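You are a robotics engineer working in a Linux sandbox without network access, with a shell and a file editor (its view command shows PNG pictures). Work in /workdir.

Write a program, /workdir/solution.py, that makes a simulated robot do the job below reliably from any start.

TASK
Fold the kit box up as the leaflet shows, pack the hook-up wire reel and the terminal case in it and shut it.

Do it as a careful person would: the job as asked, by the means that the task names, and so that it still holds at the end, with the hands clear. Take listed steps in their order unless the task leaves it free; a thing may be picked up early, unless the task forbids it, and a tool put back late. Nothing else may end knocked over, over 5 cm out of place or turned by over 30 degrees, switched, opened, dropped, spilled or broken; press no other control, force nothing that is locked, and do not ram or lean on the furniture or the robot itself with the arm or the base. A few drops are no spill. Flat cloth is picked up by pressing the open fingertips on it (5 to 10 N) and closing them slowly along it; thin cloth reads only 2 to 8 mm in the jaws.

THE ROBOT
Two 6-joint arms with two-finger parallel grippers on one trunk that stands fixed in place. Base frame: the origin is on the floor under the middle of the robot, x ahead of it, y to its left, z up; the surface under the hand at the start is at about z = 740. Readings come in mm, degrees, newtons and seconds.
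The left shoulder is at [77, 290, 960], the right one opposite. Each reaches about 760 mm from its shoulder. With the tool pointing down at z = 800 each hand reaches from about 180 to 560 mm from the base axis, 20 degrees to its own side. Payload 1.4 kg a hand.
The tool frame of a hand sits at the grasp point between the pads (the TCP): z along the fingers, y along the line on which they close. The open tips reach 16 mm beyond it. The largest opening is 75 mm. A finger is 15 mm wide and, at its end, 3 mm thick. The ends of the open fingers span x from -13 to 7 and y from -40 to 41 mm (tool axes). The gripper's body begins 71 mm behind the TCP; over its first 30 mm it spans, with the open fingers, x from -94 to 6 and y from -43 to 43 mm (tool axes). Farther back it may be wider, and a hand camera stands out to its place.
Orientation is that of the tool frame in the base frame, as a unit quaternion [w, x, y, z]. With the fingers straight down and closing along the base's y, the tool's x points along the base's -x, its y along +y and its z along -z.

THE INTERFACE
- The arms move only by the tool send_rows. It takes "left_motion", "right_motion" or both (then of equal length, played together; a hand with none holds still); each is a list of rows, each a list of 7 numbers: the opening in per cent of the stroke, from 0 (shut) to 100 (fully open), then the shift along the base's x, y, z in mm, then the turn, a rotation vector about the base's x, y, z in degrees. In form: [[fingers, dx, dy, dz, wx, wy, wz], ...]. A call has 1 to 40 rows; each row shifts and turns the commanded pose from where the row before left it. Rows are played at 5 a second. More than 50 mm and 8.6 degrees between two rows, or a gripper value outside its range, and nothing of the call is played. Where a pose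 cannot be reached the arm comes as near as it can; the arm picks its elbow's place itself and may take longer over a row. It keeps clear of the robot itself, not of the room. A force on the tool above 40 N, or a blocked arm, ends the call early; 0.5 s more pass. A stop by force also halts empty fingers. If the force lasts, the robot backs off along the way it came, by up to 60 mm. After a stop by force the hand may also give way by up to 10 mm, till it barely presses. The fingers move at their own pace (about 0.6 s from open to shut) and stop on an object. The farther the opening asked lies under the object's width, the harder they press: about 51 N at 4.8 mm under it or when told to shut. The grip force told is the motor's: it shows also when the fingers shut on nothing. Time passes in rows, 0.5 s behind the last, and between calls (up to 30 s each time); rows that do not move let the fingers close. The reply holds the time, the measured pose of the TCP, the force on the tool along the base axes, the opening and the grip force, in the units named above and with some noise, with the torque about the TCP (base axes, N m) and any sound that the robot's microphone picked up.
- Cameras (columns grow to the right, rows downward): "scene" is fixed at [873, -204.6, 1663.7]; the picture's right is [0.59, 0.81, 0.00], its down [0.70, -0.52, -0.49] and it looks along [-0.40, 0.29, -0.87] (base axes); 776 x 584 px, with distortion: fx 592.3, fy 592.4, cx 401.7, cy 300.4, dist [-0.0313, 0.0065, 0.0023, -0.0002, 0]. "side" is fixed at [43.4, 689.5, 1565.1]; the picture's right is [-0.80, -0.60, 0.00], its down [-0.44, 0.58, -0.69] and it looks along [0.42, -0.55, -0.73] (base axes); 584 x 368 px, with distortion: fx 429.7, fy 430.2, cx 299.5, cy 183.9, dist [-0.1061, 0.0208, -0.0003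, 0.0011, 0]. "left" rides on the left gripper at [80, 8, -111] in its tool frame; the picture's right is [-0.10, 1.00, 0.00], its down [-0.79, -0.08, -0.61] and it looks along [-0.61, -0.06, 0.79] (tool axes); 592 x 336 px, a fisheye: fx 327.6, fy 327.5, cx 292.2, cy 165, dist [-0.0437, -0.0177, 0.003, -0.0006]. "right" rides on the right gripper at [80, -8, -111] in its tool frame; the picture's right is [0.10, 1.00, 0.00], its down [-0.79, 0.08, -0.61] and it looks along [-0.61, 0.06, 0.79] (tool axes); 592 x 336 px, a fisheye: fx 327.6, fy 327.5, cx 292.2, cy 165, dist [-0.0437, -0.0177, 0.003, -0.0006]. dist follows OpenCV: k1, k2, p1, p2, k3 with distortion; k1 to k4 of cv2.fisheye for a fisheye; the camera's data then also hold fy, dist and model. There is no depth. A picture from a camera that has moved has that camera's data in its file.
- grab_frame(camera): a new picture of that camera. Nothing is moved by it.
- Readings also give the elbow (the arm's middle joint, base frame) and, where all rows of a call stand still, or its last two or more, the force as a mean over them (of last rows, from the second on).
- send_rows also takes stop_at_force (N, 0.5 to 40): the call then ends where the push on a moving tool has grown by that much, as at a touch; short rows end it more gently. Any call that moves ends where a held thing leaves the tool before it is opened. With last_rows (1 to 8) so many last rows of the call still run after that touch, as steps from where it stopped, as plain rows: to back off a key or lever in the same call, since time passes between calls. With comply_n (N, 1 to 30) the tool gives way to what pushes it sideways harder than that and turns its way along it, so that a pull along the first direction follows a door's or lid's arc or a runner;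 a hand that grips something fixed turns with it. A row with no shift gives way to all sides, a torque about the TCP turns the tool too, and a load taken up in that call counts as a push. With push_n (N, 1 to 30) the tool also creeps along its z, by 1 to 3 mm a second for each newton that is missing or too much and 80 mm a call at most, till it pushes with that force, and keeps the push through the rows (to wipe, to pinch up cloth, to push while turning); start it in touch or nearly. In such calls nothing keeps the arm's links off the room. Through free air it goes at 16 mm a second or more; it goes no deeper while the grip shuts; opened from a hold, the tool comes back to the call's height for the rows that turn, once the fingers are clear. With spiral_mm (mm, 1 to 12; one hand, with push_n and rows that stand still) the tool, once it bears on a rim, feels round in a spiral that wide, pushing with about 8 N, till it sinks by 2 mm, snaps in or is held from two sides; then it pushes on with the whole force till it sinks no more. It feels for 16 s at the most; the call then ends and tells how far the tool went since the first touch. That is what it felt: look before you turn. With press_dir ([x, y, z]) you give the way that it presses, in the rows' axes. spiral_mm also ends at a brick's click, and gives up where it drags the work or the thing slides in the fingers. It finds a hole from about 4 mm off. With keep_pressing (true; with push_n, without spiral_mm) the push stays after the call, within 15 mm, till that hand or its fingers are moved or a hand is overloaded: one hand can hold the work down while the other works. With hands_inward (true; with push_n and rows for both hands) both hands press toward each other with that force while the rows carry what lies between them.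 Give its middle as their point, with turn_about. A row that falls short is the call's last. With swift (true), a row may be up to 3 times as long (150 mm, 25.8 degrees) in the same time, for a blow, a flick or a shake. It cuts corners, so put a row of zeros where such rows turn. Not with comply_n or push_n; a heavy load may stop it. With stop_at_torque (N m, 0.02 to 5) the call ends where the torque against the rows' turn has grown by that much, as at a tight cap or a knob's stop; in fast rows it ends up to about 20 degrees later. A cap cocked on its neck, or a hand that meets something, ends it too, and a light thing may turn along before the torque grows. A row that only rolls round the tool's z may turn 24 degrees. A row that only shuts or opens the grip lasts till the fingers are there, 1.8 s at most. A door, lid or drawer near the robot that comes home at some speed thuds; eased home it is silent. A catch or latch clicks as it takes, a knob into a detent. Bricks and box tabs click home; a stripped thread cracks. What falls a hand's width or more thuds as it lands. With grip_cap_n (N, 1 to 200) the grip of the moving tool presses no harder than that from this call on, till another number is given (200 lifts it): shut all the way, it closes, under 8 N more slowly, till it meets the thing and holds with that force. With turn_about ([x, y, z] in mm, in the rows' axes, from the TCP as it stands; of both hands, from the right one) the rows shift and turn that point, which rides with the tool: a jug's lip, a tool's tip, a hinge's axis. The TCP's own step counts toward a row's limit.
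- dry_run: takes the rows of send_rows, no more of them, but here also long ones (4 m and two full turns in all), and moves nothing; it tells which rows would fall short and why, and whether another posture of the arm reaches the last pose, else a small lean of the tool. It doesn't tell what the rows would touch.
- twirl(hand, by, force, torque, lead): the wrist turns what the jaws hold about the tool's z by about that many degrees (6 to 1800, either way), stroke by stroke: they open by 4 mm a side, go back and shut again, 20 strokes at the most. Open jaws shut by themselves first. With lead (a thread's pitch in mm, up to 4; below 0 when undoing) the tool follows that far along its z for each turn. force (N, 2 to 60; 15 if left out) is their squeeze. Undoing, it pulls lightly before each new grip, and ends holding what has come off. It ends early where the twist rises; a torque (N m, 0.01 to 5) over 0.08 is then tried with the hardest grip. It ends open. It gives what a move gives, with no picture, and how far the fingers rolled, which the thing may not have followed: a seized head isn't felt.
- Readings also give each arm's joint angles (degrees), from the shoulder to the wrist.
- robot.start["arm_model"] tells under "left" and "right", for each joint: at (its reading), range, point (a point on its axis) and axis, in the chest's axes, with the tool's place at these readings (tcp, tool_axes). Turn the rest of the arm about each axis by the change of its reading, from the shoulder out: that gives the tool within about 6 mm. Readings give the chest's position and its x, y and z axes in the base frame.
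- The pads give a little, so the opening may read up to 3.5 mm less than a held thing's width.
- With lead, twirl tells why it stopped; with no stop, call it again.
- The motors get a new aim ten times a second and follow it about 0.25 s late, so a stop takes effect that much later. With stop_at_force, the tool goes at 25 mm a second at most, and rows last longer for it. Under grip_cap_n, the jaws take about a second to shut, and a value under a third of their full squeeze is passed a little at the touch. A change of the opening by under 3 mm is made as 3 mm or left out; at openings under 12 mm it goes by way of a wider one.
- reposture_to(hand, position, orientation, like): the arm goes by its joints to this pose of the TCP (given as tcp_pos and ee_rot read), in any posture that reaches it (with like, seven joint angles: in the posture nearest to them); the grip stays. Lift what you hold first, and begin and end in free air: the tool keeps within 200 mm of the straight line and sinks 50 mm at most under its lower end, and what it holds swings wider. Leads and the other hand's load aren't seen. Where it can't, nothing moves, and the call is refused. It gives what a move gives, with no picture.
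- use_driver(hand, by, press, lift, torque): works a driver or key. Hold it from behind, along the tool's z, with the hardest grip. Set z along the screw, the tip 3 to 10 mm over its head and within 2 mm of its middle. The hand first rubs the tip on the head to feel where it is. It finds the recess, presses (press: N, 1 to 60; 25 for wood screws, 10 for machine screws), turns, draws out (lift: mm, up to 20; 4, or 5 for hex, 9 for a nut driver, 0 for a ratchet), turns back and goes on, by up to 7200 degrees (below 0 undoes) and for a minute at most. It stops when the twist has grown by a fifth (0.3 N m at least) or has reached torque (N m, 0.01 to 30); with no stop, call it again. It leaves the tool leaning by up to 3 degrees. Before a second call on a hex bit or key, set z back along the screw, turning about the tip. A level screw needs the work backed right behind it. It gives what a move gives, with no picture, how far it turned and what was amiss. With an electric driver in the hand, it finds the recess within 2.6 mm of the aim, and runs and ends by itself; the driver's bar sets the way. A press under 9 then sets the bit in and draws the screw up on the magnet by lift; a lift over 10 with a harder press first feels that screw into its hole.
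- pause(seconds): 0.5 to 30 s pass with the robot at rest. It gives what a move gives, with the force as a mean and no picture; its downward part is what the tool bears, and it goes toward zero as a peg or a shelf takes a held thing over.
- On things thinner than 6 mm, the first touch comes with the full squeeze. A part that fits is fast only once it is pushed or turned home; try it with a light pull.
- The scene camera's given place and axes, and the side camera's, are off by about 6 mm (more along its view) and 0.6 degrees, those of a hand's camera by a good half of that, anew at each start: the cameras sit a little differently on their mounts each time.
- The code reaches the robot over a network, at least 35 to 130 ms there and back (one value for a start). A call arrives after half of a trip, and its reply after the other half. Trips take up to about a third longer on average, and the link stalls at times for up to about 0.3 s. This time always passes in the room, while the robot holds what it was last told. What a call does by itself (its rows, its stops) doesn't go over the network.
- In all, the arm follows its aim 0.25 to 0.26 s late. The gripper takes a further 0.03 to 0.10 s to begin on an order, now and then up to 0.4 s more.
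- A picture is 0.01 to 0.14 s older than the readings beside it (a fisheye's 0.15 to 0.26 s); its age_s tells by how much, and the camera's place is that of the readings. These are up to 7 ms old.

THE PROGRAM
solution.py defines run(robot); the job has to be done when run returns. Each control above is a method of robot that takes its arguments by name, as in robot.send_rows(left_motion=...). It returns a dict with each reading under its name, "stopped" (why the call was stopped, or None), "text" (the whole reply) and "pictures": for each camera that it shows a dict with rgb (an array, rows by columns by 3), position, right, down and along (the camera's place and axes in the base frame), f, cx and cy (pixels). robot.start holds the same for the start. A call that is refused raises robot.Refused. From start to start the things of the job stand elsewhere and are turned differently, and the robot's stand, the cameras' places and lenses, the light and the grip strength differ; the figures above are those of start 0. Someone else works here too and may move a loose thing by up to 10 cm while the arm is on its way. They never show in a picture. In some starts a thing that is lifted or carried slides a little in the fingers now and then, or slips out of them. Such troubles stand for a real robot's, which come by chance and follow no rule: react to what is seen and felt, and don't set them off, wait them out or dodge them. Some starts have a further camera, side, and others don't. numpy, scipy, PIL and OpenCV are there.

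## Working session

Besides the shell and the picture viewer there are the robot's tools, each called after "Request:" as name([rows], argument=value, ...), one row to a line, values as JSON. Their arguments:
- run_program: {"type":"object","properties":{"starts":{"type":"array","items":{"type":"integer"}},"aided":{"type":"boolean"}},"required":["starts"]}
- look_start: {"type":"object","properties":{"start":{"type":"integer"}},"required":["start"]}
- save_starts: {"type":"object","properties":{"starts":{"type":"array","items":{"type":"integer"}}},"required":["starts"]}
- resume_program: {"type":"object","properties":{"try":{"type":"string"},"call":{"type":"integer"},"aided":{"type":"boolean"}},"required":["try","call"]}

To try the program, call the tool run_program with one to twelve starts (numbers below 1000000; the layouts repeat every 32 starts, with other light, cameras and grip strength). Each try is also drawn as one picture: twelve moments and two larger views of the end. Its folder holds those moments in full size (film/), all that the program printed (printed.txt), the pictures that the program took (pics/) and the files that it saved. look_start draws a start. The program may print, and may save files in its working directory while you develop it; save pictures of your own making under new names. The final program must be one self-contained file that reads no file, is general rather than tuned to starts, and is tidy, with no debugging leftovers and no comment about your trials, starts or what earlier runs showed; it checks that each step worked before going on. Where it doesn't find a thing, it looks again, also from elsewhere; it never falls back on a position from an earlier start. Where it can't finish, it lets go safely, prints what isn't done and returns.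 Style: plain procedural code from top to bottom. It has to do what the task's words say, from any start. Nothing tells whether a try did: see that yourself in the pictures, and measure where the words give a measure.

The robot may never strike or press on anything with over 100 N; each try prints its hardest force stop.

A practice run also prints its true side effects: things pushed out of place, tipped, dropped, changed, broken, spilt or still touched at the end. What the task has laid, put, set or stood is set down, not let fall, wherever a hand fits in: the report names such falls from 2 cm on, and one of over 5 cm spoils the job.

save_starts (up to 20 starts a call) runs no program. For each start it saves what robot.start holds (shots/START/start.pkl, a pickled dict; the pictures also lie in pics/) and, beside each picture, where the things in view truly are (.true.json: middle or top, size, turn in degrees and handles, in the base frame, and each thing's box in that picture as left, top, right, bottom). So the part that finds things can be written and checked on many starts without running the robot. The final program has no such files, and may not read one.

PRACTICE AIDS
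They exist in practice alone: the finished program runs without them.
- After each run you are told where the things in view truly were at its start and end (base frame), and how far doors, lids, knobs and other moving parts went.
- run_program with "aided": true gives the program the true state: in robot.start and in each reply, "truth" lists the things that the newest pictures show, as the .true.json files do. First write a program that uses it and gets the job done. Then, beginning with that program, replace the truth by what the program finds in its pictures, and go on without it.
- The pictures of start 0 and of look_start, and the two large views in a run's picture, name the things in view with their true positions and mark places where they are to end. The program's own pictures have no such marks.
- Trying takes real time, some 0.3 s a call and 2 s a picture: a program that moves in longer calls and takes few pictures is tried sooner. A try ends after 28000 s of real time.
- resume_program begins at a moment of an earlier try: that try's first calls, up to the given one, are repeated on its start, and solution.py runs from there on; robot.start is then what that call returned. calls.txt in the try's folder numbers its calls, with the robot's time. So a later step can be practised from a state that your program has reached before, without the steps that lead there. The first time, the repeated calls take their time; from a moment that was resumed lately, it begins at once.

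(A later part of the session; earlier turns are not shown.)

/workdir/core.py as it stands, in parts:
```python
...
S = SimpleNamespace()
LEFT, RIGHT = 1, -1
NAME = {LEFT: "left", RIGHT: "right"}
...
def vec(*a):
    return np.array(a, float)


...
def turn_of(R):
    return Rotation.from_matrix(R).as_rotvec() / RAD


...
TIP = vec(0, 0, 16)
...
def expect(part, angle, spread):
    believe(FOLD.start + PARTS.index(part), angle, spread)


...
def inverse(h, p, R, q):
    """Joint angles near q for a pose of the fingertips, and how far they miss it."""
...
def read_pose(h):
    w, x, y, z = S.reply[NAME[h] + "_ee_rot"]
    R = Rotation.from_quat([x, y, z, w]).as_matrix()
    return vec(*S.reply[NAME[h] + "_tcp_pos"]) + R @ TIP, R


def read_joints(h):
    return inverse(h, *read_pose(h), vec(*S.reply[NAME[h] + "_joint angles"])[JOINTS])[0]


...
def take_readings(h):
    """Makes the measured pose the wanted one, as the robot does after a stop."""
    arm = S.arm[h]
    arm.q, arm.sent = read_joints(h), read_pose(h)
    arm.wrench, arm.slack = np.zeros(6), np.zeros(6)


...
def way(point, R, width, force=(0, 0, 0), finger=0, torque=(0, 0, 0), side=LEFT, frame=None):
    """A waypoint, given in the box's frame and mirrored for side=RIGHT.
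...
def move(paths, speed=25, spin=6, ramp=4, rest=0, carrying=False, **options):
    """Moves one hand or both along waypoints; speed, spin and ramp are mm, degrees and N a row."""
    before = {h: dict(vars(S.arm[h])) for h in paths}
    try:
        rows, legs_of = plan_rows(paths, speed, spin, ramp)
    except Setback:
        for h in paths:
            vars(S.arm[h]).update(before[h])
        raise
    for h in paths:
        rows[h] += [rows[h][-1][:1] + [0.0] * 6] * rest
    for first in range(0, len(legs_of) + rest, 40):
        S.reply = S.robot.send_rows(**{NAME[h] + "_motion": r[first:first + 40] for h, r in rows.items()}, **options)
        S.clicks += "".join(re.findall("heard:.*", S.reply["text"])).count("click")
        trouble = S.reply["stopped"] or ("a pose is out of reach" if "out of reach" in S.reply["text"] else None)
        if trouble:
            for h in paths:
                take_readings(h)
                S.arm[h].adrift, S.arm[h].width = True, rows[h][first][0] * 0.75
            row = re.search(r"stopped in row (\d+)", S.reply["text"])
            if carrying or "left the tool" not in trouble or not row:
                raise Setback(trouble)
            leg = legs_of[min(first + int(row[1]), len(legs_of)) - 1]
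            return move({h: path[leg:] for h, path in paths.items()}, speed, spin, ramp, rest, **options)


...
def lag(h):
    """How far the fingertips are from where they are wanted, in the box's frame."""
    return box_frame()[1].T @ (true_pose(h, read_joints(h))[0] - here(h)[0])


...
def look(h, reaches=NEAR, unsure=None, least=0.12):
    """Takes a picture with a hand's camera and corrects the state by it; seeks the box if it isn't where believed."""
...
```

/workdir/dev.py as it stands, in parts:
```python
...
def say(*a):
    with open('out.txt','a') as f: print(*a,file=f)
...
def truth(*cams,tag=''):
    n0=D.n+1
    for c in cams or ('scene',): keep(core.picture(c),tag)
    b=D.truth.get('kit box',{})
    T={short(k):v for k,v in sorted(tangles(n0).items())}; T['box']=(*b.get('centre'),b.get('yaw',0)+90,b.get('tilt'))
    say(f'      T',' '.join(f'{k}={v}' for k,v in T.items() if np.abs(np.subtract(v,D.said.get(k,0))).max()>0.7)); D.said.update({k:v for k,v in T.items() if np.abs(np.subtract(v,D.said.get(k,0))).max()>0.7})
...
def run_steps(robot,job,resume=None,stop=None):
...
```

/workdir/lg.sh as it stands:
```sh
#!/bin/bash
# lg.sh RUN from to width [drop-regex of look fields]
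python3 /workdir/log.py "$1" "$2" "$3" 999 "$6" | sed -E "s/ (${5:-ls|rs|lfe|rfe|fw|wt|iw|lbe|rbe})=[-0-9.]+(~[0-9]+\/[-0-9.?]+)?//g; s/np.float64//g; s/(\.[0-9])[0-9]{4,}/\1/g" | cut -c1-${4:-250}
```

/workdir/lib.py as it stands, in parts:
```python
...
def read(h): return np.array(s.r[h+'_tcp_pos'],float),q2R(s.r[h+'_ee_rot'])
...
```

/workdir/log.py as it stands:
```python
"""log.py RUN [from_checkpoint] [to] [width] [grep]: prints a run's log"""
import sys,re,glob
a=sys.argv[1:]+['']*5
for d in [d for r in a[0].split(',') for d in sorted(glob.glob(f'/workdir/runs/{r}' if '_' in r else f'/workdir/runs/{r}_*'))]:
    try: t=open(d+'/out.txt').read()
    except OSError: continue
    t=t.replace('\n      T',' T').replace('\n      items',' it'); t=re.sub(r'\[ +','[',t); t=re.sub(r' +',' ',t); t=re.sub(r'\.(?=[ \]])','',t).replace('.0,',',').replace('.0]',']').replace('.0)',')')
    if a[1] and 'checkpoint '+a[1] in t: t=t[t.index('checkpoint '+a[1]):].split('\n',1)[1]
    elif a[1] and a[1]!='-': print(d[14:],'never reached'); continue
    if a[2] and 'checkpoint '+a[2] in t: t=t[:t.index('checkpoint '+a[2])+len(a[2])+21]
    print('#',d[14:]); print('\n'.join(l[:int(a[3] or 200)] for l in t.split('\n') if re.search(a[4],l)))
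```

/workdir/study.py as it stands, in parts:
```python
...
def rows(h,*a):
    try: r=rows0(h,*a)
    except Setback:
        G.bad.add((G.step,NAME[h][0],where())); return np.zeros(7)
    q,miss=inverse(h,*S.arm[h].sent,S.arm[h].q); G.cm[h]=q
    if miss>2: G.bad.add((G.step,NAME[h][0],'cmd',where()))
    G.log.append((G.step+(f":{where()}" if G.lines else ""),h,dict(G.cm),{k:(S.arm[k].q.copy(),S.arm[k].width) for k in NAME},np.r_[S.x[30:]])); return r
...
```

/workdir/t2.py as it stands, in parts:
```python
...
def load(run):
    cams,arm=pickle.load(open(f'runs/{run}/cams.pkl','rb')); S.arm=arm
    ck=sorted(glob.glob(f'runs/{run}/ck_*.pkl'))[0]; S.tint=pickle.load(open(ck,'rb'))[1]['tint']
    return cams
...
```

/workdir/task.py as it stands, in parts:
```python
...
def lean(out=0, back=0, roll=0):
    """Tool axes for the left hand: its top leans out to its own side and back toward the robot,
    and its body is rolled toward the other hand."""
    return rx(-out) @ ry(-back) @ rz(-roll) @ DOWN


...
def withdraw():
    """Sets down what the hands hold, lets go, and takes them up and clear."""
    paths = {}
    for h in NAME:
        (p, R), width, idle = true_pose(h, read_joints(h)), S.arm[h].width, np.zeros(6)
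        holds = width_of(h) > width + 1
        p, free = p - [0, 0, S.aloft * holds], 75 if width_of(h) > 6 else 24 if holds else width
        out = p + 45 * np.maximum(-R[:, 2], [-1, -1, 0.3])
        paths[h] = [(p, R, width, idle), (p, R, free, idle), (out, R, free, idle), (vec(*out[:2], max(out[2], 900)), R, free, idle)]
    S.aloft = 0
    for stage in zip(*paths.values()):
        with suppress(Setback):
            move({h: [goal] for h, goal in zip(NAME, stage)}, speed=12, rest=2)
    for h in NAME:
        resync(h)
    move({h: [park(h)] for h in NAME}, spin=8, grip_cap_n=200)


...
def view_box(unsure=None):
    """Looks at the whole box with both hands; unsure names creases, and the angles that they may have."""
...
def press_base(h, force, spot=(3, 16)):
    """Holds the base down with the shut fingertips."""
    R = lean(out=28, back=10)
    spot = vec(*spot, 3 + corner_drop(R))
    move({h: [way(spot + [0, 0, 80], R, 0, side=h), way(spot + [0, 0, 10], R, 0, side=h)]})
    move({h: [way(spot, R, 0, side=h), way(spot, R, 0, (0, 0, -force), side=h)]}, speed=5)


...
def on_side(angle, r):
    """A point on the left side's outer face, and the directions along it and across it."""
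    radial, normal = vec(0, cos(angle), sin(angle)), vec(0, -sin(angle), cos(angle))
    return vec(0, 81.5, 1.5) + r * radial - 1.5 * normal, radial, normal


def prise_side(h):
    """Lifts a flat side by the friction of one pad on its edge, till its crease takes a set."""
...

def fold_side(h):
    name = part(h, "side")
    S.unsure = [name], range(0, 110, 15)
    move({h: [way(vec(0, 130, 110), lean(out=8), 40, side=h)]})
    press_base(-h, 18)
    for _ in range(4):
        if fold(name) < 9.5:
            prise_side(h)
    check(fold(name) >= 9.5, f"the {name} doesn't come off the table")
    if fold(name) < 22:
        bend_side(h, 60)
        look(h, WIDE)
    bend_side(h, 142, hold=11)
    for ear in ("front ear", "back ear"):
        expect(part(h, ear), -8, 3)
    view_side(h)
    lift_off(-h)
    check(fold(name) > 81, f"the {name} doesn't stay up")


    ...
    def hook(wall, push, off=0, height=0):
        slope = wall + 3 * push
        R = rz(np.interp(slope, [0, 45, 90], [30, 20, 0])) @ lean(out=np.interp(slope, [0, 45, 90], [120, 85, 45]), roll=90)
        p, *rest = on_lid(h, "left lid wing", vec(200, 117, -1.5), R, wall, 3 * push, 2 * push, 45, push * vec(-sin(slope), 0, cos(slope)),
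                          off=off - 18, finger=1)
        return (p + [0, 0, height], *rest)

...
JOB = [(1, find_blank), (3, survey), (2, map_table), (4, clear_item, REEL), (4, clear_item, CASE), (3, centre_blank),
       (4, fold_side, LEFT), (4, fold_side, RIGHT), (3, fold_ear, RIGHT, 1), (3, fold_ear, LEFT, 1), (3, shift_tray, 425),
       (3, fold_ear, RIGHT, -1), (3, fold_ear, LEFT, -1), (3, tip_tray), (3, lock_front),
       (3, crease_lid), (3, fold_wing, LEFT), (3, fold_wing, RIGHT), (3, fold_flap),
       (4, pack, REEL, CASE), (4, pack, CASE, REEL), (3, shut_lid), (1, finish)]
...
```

```bash
cd /workdir && ./lg.sh 066_start45 clear_itemcase fold_sideL 220 "xx" | head -40
```

```text
# 066_start45
[67] look l 293/366 off0.00 box [422 2.3 23.6] err [-7 5.3 0.6] 
[68] look r 235/295 off0.00 box [421.7 2 23.6] err [-7.3 5 0.6] 
[72] look l 288/353 off0.00 box [391.6 0.7 19.1] err [-7.4 4.7 1.1] 
[73] look r 215/286 off0.00 box [391.5 0.5 19.1] err [-7.5 4.5 1.1] 
[77] look l 260/318 off0.00 box [368 -5.9 15.2] err [-7 4.1 1.2] 
[78] look r 176/261 off0.00 box [367.7 -5.8 15.2] err [-7.3 4.2 1.2] 
[82] look l 207/256 off0.00 box [355.9 -17.2 8.7] err [-7.1 3.8 0.7] 
[83] look r 175/258 off0.00 box [355.5 -17.1 8.7] err [-7.5 3.9 0.7] 
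[87] look l 205/245 off0.00 box [352.1 -17.1 6.2] err [-7.9 4.9 0.2] 
[88] look r 191/256 off0.00 box [351.9 -17.3 6.4] err [-8.1 4.7 0.4] 
[92] look l 204/244 off0.00 box [351.3 -16.2 5.3] err [-6.7 5.8 0.3] 
[93] look r 201/254 off0.00 box [350.8 -16.5 5.4] err [-7.2 5.5 0.4] 
[97] look l 204/244 off0.00 box [349.9 -17.1 4.5] err [-7.1 4.9 0.5] 
[98] look r 201/254 off0.00 box [349.8 -17.1 4.6] err [-7.2 4.9 0.6] 
[102] look l 203/244 off0.00 box [349.2 -15.7 3.6] err [-6.8 5.3 0.6] 
[103] look r 206/253 off0.00 box [348.6 -16.1 3.6] err [-7.4 4.9 0.6] 
== checkpoint centre_blank call 103 t=148.5 cpu=20
[108] look l 194/312 off0.00 box [347.5 -15.8 3.8] err [-8.5 5.2 0.8] 
[110] in 1.6 l: tip[-1.2 102.2 3.3] lag[-1.2 -0.1 1.1] F[-2 5.6 2.3] w55.6
[111] seated l: tip[-1.2 102.8 3.8] lag[-1.2 0.5 1.6] F[-2.4 12.5 0 ] w56.3
[112] !! ['stopped in row 5 (left hand): the arm was blocked (hand on something outside); the commanded pose is now the measured one']
[112] SETBACK stopped in row 5 (left hand): the arm was blocked (hand on something outside); the commanded pose is now the measured one ['fold_side:382', 'prise_side:326', 'move:346'] T box=(356, -21, 742, 3, 0)
[121] look l 246/258 off0.00 box [349.2 -15.8 3.7] err [-6.8 6.2 0.7] ls=1~1/-0.0
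[122] look r 158/158 off0.00 box [349.6 -16.4 3.5] err [-6.4 5.6 0.5] ls=1~1/-0.0
[127] look l 198/305 off0.00 box [347.6 -16.6 3.6] err [-8.4 5.4 0.6] ls=1~1/-0.0
[129] in 1.9 l: tip[5.5 83.3 5.8] lag[5.5 -19 2.8] F[-1.3 0.8 1 ] w55.0
[130] seated l: tip[19 38.5 18.4] lag[19 -63.8 15.4] F[0.6 -0.9 -0.4] w55.0
[130] prised l: tip[19 38.5 18.4] lag[19 -63.8 15.4] F[0.6 -0.9 -0.4] w55.0 T box=(371, -77, 742, 4, 0)
[134] look l 157/304 off0.00 box [362.8 -71.4 4.6] err [-8.2 5.6 0.6] ls=1~1/-0.1
[136] look l 149/312 off0.00 box [362.9 -71.8 4.8] err [-8.1 5.2 0.8] 
[138] in 1.5 l: tip[1.3 96.4 4.9] lag[1.3 -5.9 1.8] F[0.2 2.8 3.2] w55.2
[139] seated l: tip[8.7 77.7 7.6] lag[8.7 -24.6 4.5] F[-0.1 7 -0.1] w55.6
[139] prised l: tip[8.7 77.7 7.6] lag[8.7 -24.6 4.5] F[-0.1 7 -0.1] w55.6 T box=(368, -106, 741, -3, 0)
[143] look l 130/304 off0.00 box [359 -105.5 -3.5] err [-7 5.5 0.5] ls=2~1/1.3
[145] look l 149/304 off0.00 box [358.9 -106 -3.4] err [-7.1 5 0.6] ls=1~1/1.3
[146] !! ['left hand out of reach, approached as far as the arm can: row 3 (row 3: the arm would meet the other arm; short by 3.0 mm and 0.0 degrees)']
[146] SETBACK a pose is out of reach ['fold_side:382', 'prise_side:316', 'move:346'] T ls=1.3 box=(366, -111, 741, -4, 0)
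[148] !! ['left hand out of reach, approached as far as the arm can: row 1 (row 1: the arm would meet the other arm; short by 10.0 mm and 1.0 degrees)', 'right hand out of reach, approached as far as the arm can: row 1 (
[149] !! ['left hand out of reach, approached as far as the arm can: row 1 (row 1: the arm would meet the other arm; short by 9.0 mm and 1.0 degrees)', 'right hand out of reach, approached as far as the arm can: row 1 (r
```

View /workdir/runs/066_start45/film.png

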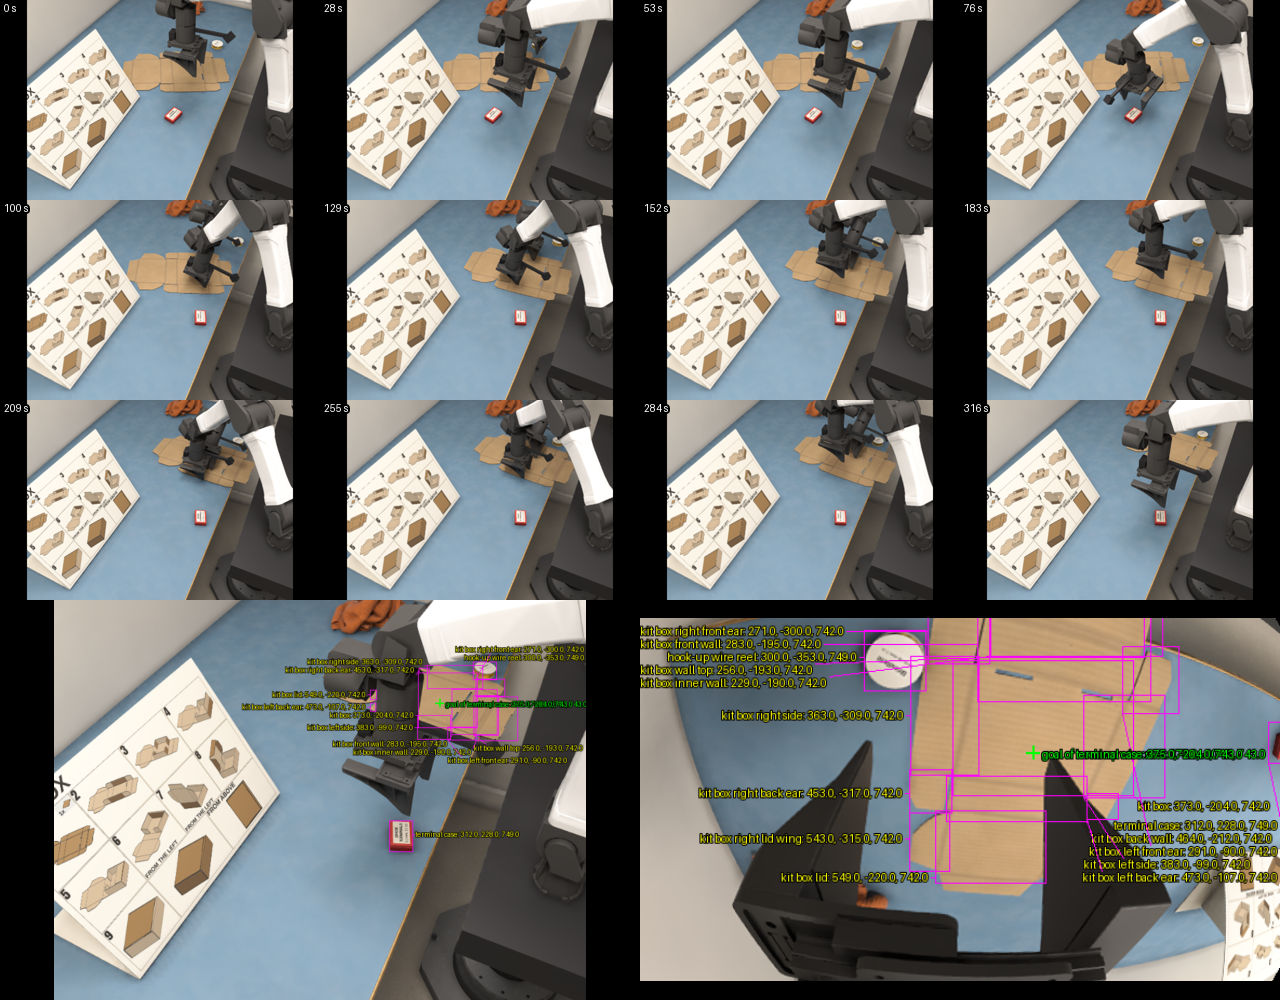

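```bash
cd /workdir && ls runs/066_start45 | tr '\n' ' '; sed -n '106,131p' runs/066_start45/calls.txt | cut -c1-200; cat > t10.py <<'EOF'
import pickle,sys,numpy as np
np.set_printoptions(precision=1,suppress=True,linewidth=200)
cams,arm=pickle.load(open(f'runs/{sys.argv[1]}/cams.pkl','rb'))
for c in cams:
    if int(sys.argv[2])<=c['n']<=int(sys.argv[3]):
        r=c['reply']; print(c['n'],c['tag'],*[(r[h+'_tcp_pos'],r[h+'_contact_force']) for h in('left','right')])
EOF
python3 t10.py 066_start45 103 140
```

```text
calls.txt cams.pkl ck_centre_blank.pkl ck_clear_itemcase.pkl ck_clear_itemreel.pkl ck_find_blank.pkl ck_map_table.pkl ck_survey.pkl film film.png out.txt pics printed.txt solution.py 106 154.0 s send_rows
107 155.8 s send_rows
108 155.9 s grab_frame
109 157.8 s send_rows
110 160.2 s send_rows
111 162.8 s send_rows
112 164.9 s send_rows
113 164.9 s grab_frame
114 167.0 s send_rows
115 168.4 s send_rows
116 170.2 s send_rows
117 173.2 s send_rows
118 174.0 s reposture_to
119 176.9 s send_rows
120 179.5 s send_rows
121 179.6 s grab_frame
122 182.0 s grab_frame
123 183.5 s send_rows
124 185.9 s send_rows
125 187.9 s send_rows
126 189.7 s send_rows
127 189.8 s grab_frame
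128 191.7 s send_rows
129 194.3 s send_rows
130 196.9 s send_rows
131 197.0 s grab_frame
103 look ([380.7, 53.9, 860.9], [-1.4, 0.4, -0.5]) ([367.4, -106.6, 848.1], [-0.2, -0.1, -1.4])
108 look ([346.6, 73.9, 781.5], [0.7, -0.2, 0.8]) ([350.1, -43.9, 752.3], [1.1, -1.0, 22.8])
113 setback ([344.3, 71.1, 773.8], [-1.0, 0.5, -0.8]) ([355.1, -38.9, 757.3], [0.4, 0.0, 0.4])
121 look ([287.1, 78.9, 938.8], [0.2, 0.5, 0.3]) ([343.0, -84.0, 980.1], [0.3, -0.6, 0.0])
122 look ([287.1, 78.9, 938.8], [0.2, 0.5, 0.3]) ([343.0, -84.0, 980.1], [0.3, -0.6, 0.0])
127 look ([347.5, 75.5, 778.4], [0.2, 0.7, 0.4]) ([357.5, -43.6, 757.1], [-0.9, 0.4, 1.2])
131 prised ([368.1, 3.2, 785.7], [0.7, -0.9, -0.4]) ([357.5, -44.0, 756.8], [-0.8, 0.0, 1.2])
134 look ([346.1, 81.1, 794.4], [1.1, 0.2, -1.5]) ([357.6, -44.2, 756.6], [-0.2, -0.6, 0.6])
136 look ([358.0, 17.2, 780.1], [1.0, 0.0, 1.2]) ([357.6, -44.4, 756.5], [-0.2, -0.3, 1.4])
140 prised ([369.7, -18.8, 773.3], [-0.7, 7.0, -0.1]) ([358.1, -48.3, 756.2], [0.0, -3.1, 5.3])
```

```bash
cd /workdir && for r in runs/066_start* runs/065_start*; do echo -n "${r#runs/} "; grep -E "seated|prise \(1?[0-9]\.|prise \(np" $r/out.txt | sed -E 's/np.float64//g' | grep -E "seated|prise \(\(?1[34]" | sed -E 's/.*(seated|prise).* ([lr]): tip.*lag\[ *([-0-9.]+) +([-0-9.]+) +([-0-9.]+) *\] F\[ *([-0-9.]+) +([-0-9.]+) +([-0-9.]+) *\].*/\2 \1 lz\5 F\7,\8 |/; s/seated/s/; s/prise/p/' | tr '\n' ' ' | cut -c1-200; echo; done; sed -n '/\[16[0-9]\]/p;/\[17[0-2]\]/p' runs/066_start45/out.txt | cut -c1-200
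```

```text
066_start36 l s lz0.4 F13.5,0.3 | r s lz1. F-11.8,1. | 

066_start40 l s lz0.6 F12.2,2.4 | r s lz1.2 F-12.6,-0.5 | 

066_start41 
066_start42 l s lz1. F12.3,0.9 | r s lz1.2 F-12.3,2.1 | 

066_start43 l s lz1. F11.5,0.7 | r s lz0. F-11.9,1.6 | 

066_start44 l s lz0.7 F11.7,1.1 | r s lz0.7 F-11.4,2.3 | 

066_start45 l s lz1.6 F12.5,0. | l s lz15.4 F-0.9,-0.4 | l s lz4.5 F7.,-0.1 | l s lz1.6 F12.5,0.6 | l s lz17.6 F-2.4,-1.3 | 

066_start46 l s lz1.4 F13.4,2.3 | r s lz1.2 F-12.,2.5 | 

066_start47 l s lz0.8 F11.4,2.2 | r s lz1.4 F-10.8,2.4 | 

066_start48 l s lz1. F13.,0.7 | r s lz1.5 F-11.5,1.3 | r p lz-0.8 F-12.1,-1.7 | 

066_start49 l s lz1.2 F12.1,0.4 | r s lz1. F-12.2,1.9 | 

066_start50 l s lz1. F12.7,1.1 | r s lz0.3 F-11.7,0.3 | 

065_start33 l s lz1.4 F12.1,2.2 | r s lz0. F-12.3,2.9 | 

065_start34 l s lz0.5 F11.4,-0.2 | r s lz0.6 F-11.3,1.1 | 

065_start35 l s lz0.5 F13.7,1.1 | r s lz1.3 F-11.7,0. | 

065_start36 l s lz0.4 F13.2,1.6 | r s lz1. F-10.9,1.8 | 

065_start38 l s lz0.9 F12.9,0.9 | l p lz-0.3 F11.5,-2.1 | r s lz1.3 F-12.,1.8 | 

065_start39 l s lz1.3 F12.1,0.1 | r s lz1. F-12.3,1.4 | r p lz-1.2 F-11.9,-2.4 | 

[162]   look l 272/292 off0.00 box [ 362.3 -103.9   -3.3] err [-3.7  7.1  0.7] ls=2~1/1.3
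[163]   look r 244/259 off0.00 box [ 360.8 -105.5   -3.3] err [-5.2  5.5  0.7] 
[168]   look l 202/309 off0.00 box [ 360.1 -105.8   -3.3] err [-5.9  5.2  0.7] 
[170]   in 1.6 l: tip[ -1.7 101.6   4.4] lag[-1.7 -0.7  0.8] F[-1.7  6.4  3.3] w55.0
[171]   seated l: tip[ -1.6 102.6   5.1] lag[-1.6  0.3  1.6] F[-1.  12.5  0.6] w55.6
[172] !! ['stopped in row 5 (left hand): the arm was blocked (hand on something outside); the commanded pose is now the measured one']
[172] SETBACK stopped in row 5 (left hand): the arm was blocked (hand on something outside); the commanded pose is now the measured one ['fold_side:382', 'prise_side:326', 'move:346']
```

```bash
cd /workdir && for r in runs/066_start{36,40,42,43,46,48}; do echo "${r#runs/}"; sed -n '/checkpoint centre_blank/,/checkpoint fold_sideL/p' $r/out.txt | sed -E 's/np.float64//g; s/(\.[0-9])[0-9]{4,}/\1/g' | grep -E "seated|prise" | cut -c1-130; done
```

```text
066_start36
[96]   seated l: tip[ -6.7 102.1   3.2] lag[-6.7 -0.2  0.4] F[-2.2 13.5  0.3] w55.7
[97]   prise (14, 4) l: tip[ -6.6 100.8  15. ] lag[-6.6 -0.4  0.5] F[-1.3 11.3 -1.7] w55.7
[98]   prise (21, 6) l: tip[-6.6 98.9 22.1] lag[-6.6 -0.7  2. ] F[-0.3 12.4 -0.2] w55.7
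[99]   prise (28, 6) l: tip[-6.6 95.5 28.8] lag[-6.6 -1.9  3.3] F[-0.6 12.3  1.8] w55.7
[100]   prise (38, 5) l: tip[-6.7 93.9 31.3] lag[-6.7  0.9 -1.3] F[-1.2 12.6  2.5] w55.7
[100] prised l: tip[-6.7 93.9 31.3] lag[-6.7  0.9 -1.3] F[-1.2 12.6  2.5] w55.7
066_start40
[81]   seated l: tip[ -3.3 102.3   4.2] lag[-3.3  0.   0.6] F[-0.7 12.2  2.4] w56.1
[82]   prise (14, 4) l: tip[ -2.8 100.6  14.5] lag[-2.8 -0.6 -0.7] F[-0.5 12.9 -1.9] w56.1
[83]   prise (21, 6) l: tip[-2.7 98.4 23.1] lag[-2.7 -1.2  2.2] F[-1.2 12.9  0.2] w56.1
[84]   prise (28, 6) l: tip[-2.6 97.5 24.6] lag[-2.6  0.1 -1.7] F[-1.1 13.5  0.2] w56.1
[85]   prise (38, 5) l: tip[-2.6 94.9 29.4] lag[-2.6  1.9 -4. ] F[-0.5 12.7  1.5] w56.1
[85] prised l: tip[-2.6 94.9 29.4] lag[-2.6  1.9 -4. ] F[-0.5 12.7  1.5] w56.1
066_start42
[90]   seated l: tip[ -4.4 102.3   4. ] lag[-4.4  0.   1. ] F[-1.1 12.3  0.9] w55.7
[91]   prise (14, 4) l: tip[ -4.  101.6  13.1] lag[-4.   0.3 -1.6] F[-0.3 11.9 -2.2] w55.7
[92]   prise (21, 6) l: tip[-3.8 99.4 22. ] lag[-3.8 -0.2  1.7] F[-0.2 12.8 -0.2] w55.7
[93]   prise (28, 6) l: tip[-3.9 98.2 24.8] lag[-3.9  0.8 -0.9] F[-0.4 12.6  0.6] w55.7
[94]   prise (38, 5) l: tip[-4.  96.9 27.1] lag[-4.   3.9 -5.8] F[-0.9 12.3  0.7] w55.7
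[94] prised l: tip[-4.  96.9 27.1] lag[-4.   3.9 -5.8] F[-0.9 12.3  0.7] w55.7
066_start43
[89]   seated l: tip[ -2.3 102.2   3.9] lag[-2.3 -0.1  1. ] F[-1.  11.5  0.7] w55.9
[90]   prise (14, 4) l: tip[ -1.7 101.3  14.4] lag[-1.7  0.1 -0.1] F[-1.9 11.7 -2.3] w55.9
[91]   prise (21, 6) l: tip[-1.9 99.5 20.8] lag[-1.9 -0.1  0.7] F[-0.3 12.6 -1.1] w55.9
[92]   prise (28, 6) l: tip[-1.7 98.  25.3] lag[-1.7  0.6 -0.3] F[-0.2 12.9  0.1] w55.9
[93]   prise (38, 5) l: tip[-2.2 94.9 30.7] lag[-2.2  1.8 -2. ] F[ 0.3 12.2  1.9] w55.9
[93] prised l: tip[-2.2 94.9 30.7] lag[-2.2  1.8 -2. ] F[ 0.3 12.2  1.9] w55.9
066_start46
[111]   seated l: tip[ -3.8 102.2   3.6] lag[-3.8 -0.   1.4] F[-1.3 13.4  2.3] w55.8
[112]   prise (14, 4) l: tip[-3.4 99.9 13. ] lag[-3.4 -1.3 -0.9] F[ 0.3 11.8 -1.5] w55.8
[113]   prise (21, 6) l: tip[-3.1 99.1 17.3] lag[-3.1 -0.5 -2.2] F[ 0.1 11.7 -1.3] w55.8
[114]   prise (28, 6) l: tip[-3.3 97.8 21.8] lag[-3.3  0.4 -3.2] F[-0.2 13.7 -0.5] w55.8
[115]   prise (38, 5) l: tip[-3.1 95.6 26.5] lag[-3.1  2.6 -5.6] F[-0.7 12.4  0.7] w55.4
[115] prised l: tip[-3.1 95.6 26.5] lag[-3.1  2.6 -5.6] F[-0.7 12.4  0.7] w55.4
066_start48
[80]   seated l: tip[ -4.6 101.9   4.7] lag[-4.6 -0.3  1. ] F[-2.  13.   0.7] w56.6
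[81]   prise (14, 4) l: tip[ -4.4 101.   15.6] lag[-4.4 -0.2  0.2] F[-0.8 12.1 -2.3] w56.6
[82]   prise (21, 6) l: tip[-4.4 98.9 22.6] lag[-4.4 -0.7  1.6] F[-0.3 12.6  0. ] w56.6
[83]   prise (28, 6) l: tip[-4.6 97.1 26.9] lag[-4.6 -0.3  0.4] F[-1.7 13.1 -0.7] w56.6
[84]   prise (38, 5) l: tip[-4.4 93.8 32.6] lag[-4.4  0.8 -1.1] F[ 1.2 11.7  1.6] w56.6
[84] prised l: tip[-4.4 93.8 32.6] lag[-4.4  0.8 -1.1] F[ 1.2 11.7  1.6] w56.6
```

```bash
cd /workdir && python3 - <<'EOF'
s=open('core.py').read()
old='''            for h in paths:
                take_readings(h)
                S.arm[h].adrift, S.arm[h].width = True, rows[h][first][0] * 0.75
'''
new='''            for h in NAME:
                take_readings(h)
                S.arm[h].adrift = True
            for h in paths:
                S.arm[h].width = rows[h][first][0] * 0.75
'''
assert old in s
open('core.py','w').write(s.replace(old,new))
EOF
cp solution.py stub.py
cat > solution.py <<'EOF'
import sys; sys.path.insert(0,'/workdir')
from dev import *
import task
from task import *
hook(task)
def err(h,tag):
    q=read_joints(h); qc=inverse(h,*S.arm[h].sent,S.arm[h].q)[0]; p,R=read_pose(h); ps,Rs=S.arm[h].sent
    say(tag,'dq',qc-q,'dp',round(np.linalg.norm(ps-Rs@TIP-p+R@TIP),1),'dR',round(np.linalg.norm(turn_of(Rs@R.T)),1),'lag',lag(h),'F',S.reply['left_contact_force'],S.reply['left_wrist_torque'])
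def exp():
  h=LEFT
  for mode in ('steps','push'):
    move({h: [way(vec(0, 130, 110), lean(out=8), 40, side=h)]})
    press_base(-h, 18)
    R, start = lean(out=8), 0
    low = 0
    def pad(angle, push=0, lift=0, gap=0, height=0):
        point, radial, normal = on_side(angle, 48)
        return way(point + [0, gap, height - low], R, 55, lift * normal - push * radial, 1, side=h)
    move({h: [pad(start, gap=7, height=60), pad(start, gap=7, height=14)]}, rest=1)
    task.look(h)
    move({h: [pad(start, gap=7, height=4), pad(start, 0, -5, gap=7)]}, speed=4, ramp=2.5, rest=1)
    low -= np.clip(lag(h)[2], -4, 2)
    move({h: [pad(start, 0, -2, gap=7), pad(start, 2, -2), pad(start, 4.5, -2)]}, speed=3, ramp=1.5, rest=2)
    move({h: [pad(start, 4.5, -8), pad(start, 11.5, -6), pad(start, 11.5)]}, ramp=2.5, rest=1)
    err(h,'seated')
    try:
        if mode=='steps':
            for a,l in ((3,1),(7,2),(10,3),(14,4),(18,5),(21,6)):
                move({h:[pad(a,11.5,l)]},speed=5,rest=1); err(h,f'a{a}'); truth('scene')
        else:
            for f in (12,12.5,13,13.5,14,14.5):
                move({h:[pad(0,f,-1)]},rest=1); err(h,f'f{f}')
    except Setback as e: say('SB',e)
    withdraw(); view_box(); expect('left side',0,1)
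def run(robot):
    job=task.JOB[:6]+[(1,exp)]
    run_steps(robot,job)
EOF
```

```text
(no output)
```

Request:
resume_program(try="066_start45", call=103, aided=true)

```text
start 45: the program ran to its end; ended at 219 s after 50 calls; force stops 0; side effects: none; picture: runs/067_start45/film.png
truly, at the start (base frame, mm): kit box middle [452.0, -3.0, 741.0], turned -64.0 degrees; hook-up wire reel middle [389.0, -223.0, 749.0], turned -105.0 degrees; kit box inside top [454.0, -2.0, 743.0], turned -64.0 degrees; terminal case middle [405.0, 258.0, 749.0], turned -104.0 degrees; kit box left side middle [405.0, 92.0, 741.0], turned to -0.0 degrees (shut 90.0, open 0.0); kit box left front ear middle [323.0, 51.0, 741.0], turned to -0.0 degrees (shut 90.0, open 0.0); kit box left back ear middle [486.0, 132.0, 741.0], turned to 0.0 degrees (shut 90.0, open 0.0); kit box left lid wing middle [571.0, 162.0, 741.0], turned to 0.0 degrees (shut 90.0, open 0.0); kit box front wall middle [371.0, -43.0, 741.0], turned to -0.0 degrees (shut 90.0, open 0.0); kit box back wall middle [534.0, 37.0, 741.0], turned to -0.0 degrees (shut 90.0, open 0.0); kit box wall top middle [346.0, -55.0, 741.0], turned to -0.0 degrees (shut 90.0, open 0.0); kit box inner wall middle [322.0, -67.0, 741.0], turned to 0.0 degrees (shut 90.0, open 0.0); kit box lid middle [610.0, 75.0, 741.0], turned to -0.0 degrees (shut 90.0, open 0.0); kit box right side middle [499.0, -97.0, 741.0], turned to -0.0 degrees (shut 90.0, open 0.0); kit box right front ear middle [416.0, -138.0, 741.0], turned to -0.0 degrees (shut 90.0, open 0.0); kit box right back ear middle [580.0, -57.0, 741.0], turned to 0.0 degrees (shut 90.0, open 0.0)
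truly, at the end (base frame, mm): kit box middle [356.0, -22.0, 741.0], turned -87.0 degrees; hook-up wire reel middle [306.0, -289.0, 749.0], turned -118.0 degrees; kit box inside top [358.0, -22.0, 743.0], turned -87.0 degrees; terminal case middle [312.0, 228.0, 749.0], turned -69.0 degrees; kit box right front ear middle [268.0, -131.0, 742.0], turned to 0.1 degrees (shut 90.0, open 0.0); kit box left front ear middle [259.0, 79.0, 742.0], turned to 0.1 degrees (shut 90.0, open 0.0); kit box left side middle [351.0, 84.0, 742.0], turned to 1.0 degrees (shut 90.0, open 0.0); kit box right side middle [361.0, -128.0, 742.0], turned to 0.1 degrees (shut 90.0, open 0.0); kit box front wall middle [265.0, -26.0, 742.0], turned to 0.0 degrees (shut 90.0, open 0.0); kit box wall top middle [238.0, -27.0, 742.0], turned to -0.0 degrees (shut 90.0, open 0.0); kit box inner wall middle [211.0, -28.0, 742.0], turned to -0.0 degrees (shut 90.0, open 0.0); kit box left back ear middle [441.0, 87.0, 742.0], turned to 0.2 degrees (shut 90.0, open 0.0); kit box right back ear middle [451.0, -123.0, 742.0], turned to 0.3 degrees (shut 90.0, open 0.0); kit box back wall middle [447.0, -18.0, 742.0], turned to 0.0 degrees (shut 90.0, open 0.0); kit box left lid wing middle [531.0, 81.0, 742.0], turned to 0.0 degrees (shut 90.0, open 0.0); kit box right lid wing middle [539.0, -109.0, 742.0], turned to 0.0 degrees (shut 90.0, open 0.0)
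truly, parts that move: kit box left side turns from 90 (shut) to 0 (open) degrees: -0 at the start, -0 to 11.6 on the way, 1 at the end; kit box left front ear turns from 90 (shut) to 0 (open) degrees: -0 at the start, -0 to 0.2 on the way, 0.1 at the end; kit box left back ear turns from 90 (shut) to 0 (open) degrees: 0 at the start, 0 to 0.2 on the way, 0.2 at the end; kit box left lid wing turns from 90 (shut) to 0 (open) degrees: 0 at the start, 0 to 0 on the way, 0 at the end; kit box front wall turns from 90 (shut) to 0 (open) degrees: -0 at the start, -0 to 0.1 on the way, 0 at the end; kit box back wall turns from 90 (shut) to 0 (open) degrees: -0 at the start, -0 to 0.1 on the way, 0 at the end; kit box wall top turns from 90 (shut) to 0 (open) degrees: -0 at the start, -0 to -0 on the way, -0 at the end; kit box inner wall turns from 90 (shut) to 0 (open) degrees: 0 at the start, 0 to 0 on the way, -0 at the end
```

```bash
cd /workdir; cat runs/067*/out.txt | cut -c1-220
```

```text
resumed ('066_start45', 'centre_blank')
[108]   look l 195/310 off0.00 box [347.6 -15.7   3.8] err [-8.4  5.3  0.8] 
seated dq [  2.5  -0.4  -2.3 -10.5  -8.7   2.6] dp 74.7 dR 15.7 lag [-1.9  0.5  1.4] F [-0.2, 10.9, 1.1] [0.27, 0.03, -0.02]
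a3 dq [  2.5  -2.4  -2.1 -10.4  -8.7   2.7] dp 84.1 dR 17.2 lag [-1.2  0.2  0.4] F [-1.6, 12.3, -0.9] [0.16, 0.01, 0.03]
      T box=(356.0, -21.0, 741.0, 3.0, 0)
a7 dq [  2.6  -2.7  -2.2 -10.2  -8.8   2.7] dp 85.7 dR 17.4 lag [-1.1  0.2 -1. ] F [-1.0, 11.7, -1.2] [0.15, -0.02, 0.03]
      T ls=2.7
a10 dq [  2.5  -2.4  -2.4 -10.5  -9.2   2.8] dp 86.3 dR 17.7 lag [-1.1  0.2  1.2] F [-1.4, 11.9, -2.0] [0.19, 0.02, 0.02]
      T ls=8.2 box=(356.0, -22.0, 741.0, 3.0, 0)
a14 dq [  2.7  -2.4  -2.6 -10.4  -9.4   2.9] dp 88.6 dR 18.0 lag [-0.9  0.3  0.7] F [-0.7, 12.6, -2.2] [0.2, 0.01, -0.01]
      T ls=11.6
[120] !! ['stopped in row 2 (left hand): the arm was blocked (hand on something outside); the commanded pose is now the measured one']
SB stopped in row 2 (left hand): the arm was blocked (hand on something outside); the commanded pose is now the measured one
[129]   look l 247/257 off0.00 box [349.3 -15.6   3.7] err [-6.7  5.4  0.7] 
[130]   look r 246/259 off0.00 box [348.9 -16.3   3.6] err [-7.1  4.7  0.6] 
[135]   look l 202/308 off0.00 box [347.6 -16.4   3.7] err [-8.4  4.6  0.7] ls=1~1/1.0
seated dq [  2.6  -0.3  -2.3 -10.4  -8.7   2.6] dp 74.4 dR 15.7 lag [-1.4  0.5  1.7] F [-0.2, 11.2, 2.0] [0.31, 0.05, 0.04]
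f12 dq [  2.7  -0.2  -2.2 -11.1  -9.    2.8] dp 76.1 dR 16.2 lag [-1.4  0.6  1.7] F [-0.5, 11.3, 2.9] [0.3, 0.03, 0.05]
f12.5 dq [  2.8  -0.2  -2.3 -11.6  -9.4   2.9] dp 79.5 dR 16.9 lag [-1.6  0.6  1.7] F [-2.5, 11.9, 2.0] [0.3, 0.03, 0.04]
f13 dq [  2.8  -0.3  -2.4 -11.9  -9.8   3. ] dp 82.9 dR 17.6 lag [-1.6  0.7  1.5] F [-2.1, 13.5, 1.5] [0.24, 0.04, 0.02]
f13.5 dq [  3.   -0.4  -2.5 -12.4 -10.2   3.1] dp 86.2 dR 18.3 lag [-1.6  0.7  1.4] F [-1.8, 14.6, 2.1] [0.32, 0.08, -0.02]
f14 dq [  3.   -0.4  -2.6 -12.8 -10.6   3.2] dp 89.4 dR 19.0 lag [-1.6  0.7  1.5] F [-1.0, 13.0, 2.6] [0.34, 0.05, 0.02]
f14.5 dq [  3.1  -0.4  -2.6 -13.4 -11.    3.4] dp 92.6 dR 19.7 lag [-1.6  0.7  1.7] F [-1.7, 13.6, 0.8] [0.3, 0.06, 0.04]
[151]   look l 246/259 off0.00 box [349.  -16.2   3.7] err [-7.   5.8  0.7] ls=1~1/1.0
[152]   look r 245/259 off0.00 box [348.7 -16.8   3.6] err [-7.3  5.2  0.6] 
== checkpoint exp call 152 t=218.1 cpu=2
      T ls=1.0 box=(356.0, -22.0, 741.0, 3.0, 0)
```

```bash
cd /workdir; ls old; grep -h "pad(start, 4.5\|pad(angle, 1\|pad(angle, [0-9]" old/*.py runs/05[5-9]*/solution.py 2>/dev/null | sort | uniq -c | cut -c1-200; grep -l "blocked" runs/0[56]*/out.txt | while read f; do echo $f; grep -h "SETBACK.*blocked\|FAILED.*blocked" $f | cut -c1-230 | sed 's/the arm was.*one//' ; done
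```

```text
an1.py
an2.py
an3.py
an4.py
an5.py
an6.py
an7.py
cal.pkl
calx.npy
core7.py
core_059.py
core_061.py
core_065.py
exp4.py
exp7.py
fit.pkl
g1.py
g2.py
g3.py
g4.py
geo.py
kin.py
lib.py
task7.py
task_059.py
task_061.py
task_065.py
vis.py
      2         move({h: [pad(angle, 11.5, lift) for angle, lift in stages]}, speed=5, rest=1)
      2     move({h: [pad(start, 0, -2, gap=7), pad(start, 2, -2), pad(start, 4.5, -2)]}, speed=3, ramp=1.5, rest=2)
      2     move({h: [pad(start, 4.5, -8), pad(start, 11.5, -6), pad(start, 11.5)]}, ramp=2.5, rest=1)
runs/066_start45/out.txt
[112] SETBACK stopped in row 5 (left hand):  ['fold_side:382', 'prise_side:326', 'move:346']
[172] SETBACK stopped in row 5 (left hand):  ['fold_side:382', 'prise_side:326', 'move:346']
runs/067_start45/out.txt
```

```bash
cd /workdir && grep -n "def prise_side" -A34 old/task_059.py | cut -c1-190; grep -h -E "seated|prise" runs/059_start{1,16,27}/out.txt | sed -E 's/np.float64//g; s/(\.[0-9])[0-9]{4,}/\1/g' | cut -c1-120 | head -24
```

```text
249:def prise_side(h):
250-    """Lifts a flat side by the friction of one pad on its edge, till its crease takes a set."""
251-    R = lean(out=8)
252-
253-    def pad(angle, push=0, lift=0, gap=0, height=0):
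254-        point, radial, normal = on_side(angle, 48 + gap)
255-        return way(point + [0, 0, height], R, 40, lift * normal - push * radial, 1, side=h)
256-
257-    move({h: [pad(0, gap=8, height=70), pad(0, gap=8, height=14)]}, rest=1)
258-    look(h)
259-    move({h: [pad(0, 0, -6, gap=8)]}, speed=5, rest=1)
260-    move({h: [pad(0, 1, -3), pad(0, 11.5, -2.5)]}, speed=5, rest=1)
261-    reached = 10
262-    for stages in ([(7, 11.5, 2), (14, 11.5, 4)], [(21, 11.5, 6)], [(27, 11.5, 6)]):
263-        move({h: [pad(*stage) for stage in stages]}, speed=5, rest=1)
264-        note(f"prise {stages[-1]}", h)
265-        if h * lag(h)[1] < -15:
266-            break
267-        reached = stages[-1][0] + lag(h)[2] / (48 * RAD)
268-    probe("prised")
269-    move({h: [pad(18, 3.8), pad(15, gap=12)]}, speed=5)
270-    expect(part(h, "side"), max(0, set_after(reached)), 3)
271-    move({h: [pad(12, gap=12, height=30)]}, rest=1)
272-    look(h, WIDE)
273-
274-
275-def bend_side(h, goal, hold=0):
276-    """Bends a side that stands clear of the table over to an angle, suiting the push to how far the finger trails."""
277-    R, start = lean(out=25), fold(part(h, "side"))
278-    depth = min(16, (on_side(start, 48)[0][2] - 1.3) / cos(25))
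279-
280-    def pad(angle, force, push=0, gap=0):
281-        point, radial, normal = on_side(angle, 48)
282-        point = point - depth * (vec(0, sin(25), cos(25)) if angle < 65 else radial)
283-        force *= np.interp(angle, [55, 70], [1 - depth / 48, 1])
[101]   prise (14, 11.5, 4) l: tip[ -4.4 108.4  13.9] lag[-4.4 -0.2 -0.6] F[ 0.3 13.1 -2.5] w40.9
[102]   prise (21, 11.5, 6) l: tip[12.1 37.1 45. ] lag[ 12.1 -70.   24.9] F[ 0.6 -0.4 -1.2] w39.9
[102] prised l: tip[12.1 37.1 45. ] lag[ 12.1 -70.   24.9] F[ 0.6 -0.4 -1.2] w39.9
[67]   prise (14, 11.5, 4) l: tip[ -2.6 107.4  14.8] lag[-2.6 -1.3  0.4] F[-1.1 13.  -1.5] w40.9
[68]   prise (21, 11.5, 6) l: tip[14.8 41.6 41.7] lag[ 14.8 -65.4  21.6] F[ 0.6 -1.1 -1.8] w39.9
[68] prised l: tip[14.8 41.6 41.7] lag[ 14.8 -65.4  21.6] F[ 0.6 -1.1 -1.8] w39.9
[116]   prise (14, 11.5, 4) l: tip[21.4 42.7 42.2] lag[ 21.4 -66.   27.8] F[ 1.6 -0.8 -0.8] w40.0
[116] prised l: tip[21.4 42.7 42.2] lag[ 21.4 -66.   27.8] F[ 1.6 -0.8 -0.8] w40.0
```

```bash
cd /workdir && python3 - <<'EOF'
s=open('task.py').read()
s=s.replace("def prise_side(h):","def prise_side(h, press):")
s=s.replace("pad(start, 11.5, -6), pad(start, 11.5)]","pad(start, press, -6), pad(start, press)]").replace("pad(angle, 11.5, lift)","pad(angle, press, lift)")
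s=s.replace("            prise_side(h)\n","            prise_side(h, PRESS)\n").replace("def fold_side(h):","PRESS = 9\n\n\ndef fold_side(h):")
open('task.py','w').write(s)
EOF
cat > solution.py <<'EOF'
import sys; sys.path.insert(0,'/workdir')
from dev import *
import task
hook(task)
def run(robot):
    run_steps(robot,task.JOB,stop='fold_sideR')
EOF
```

```text
(no output)
```

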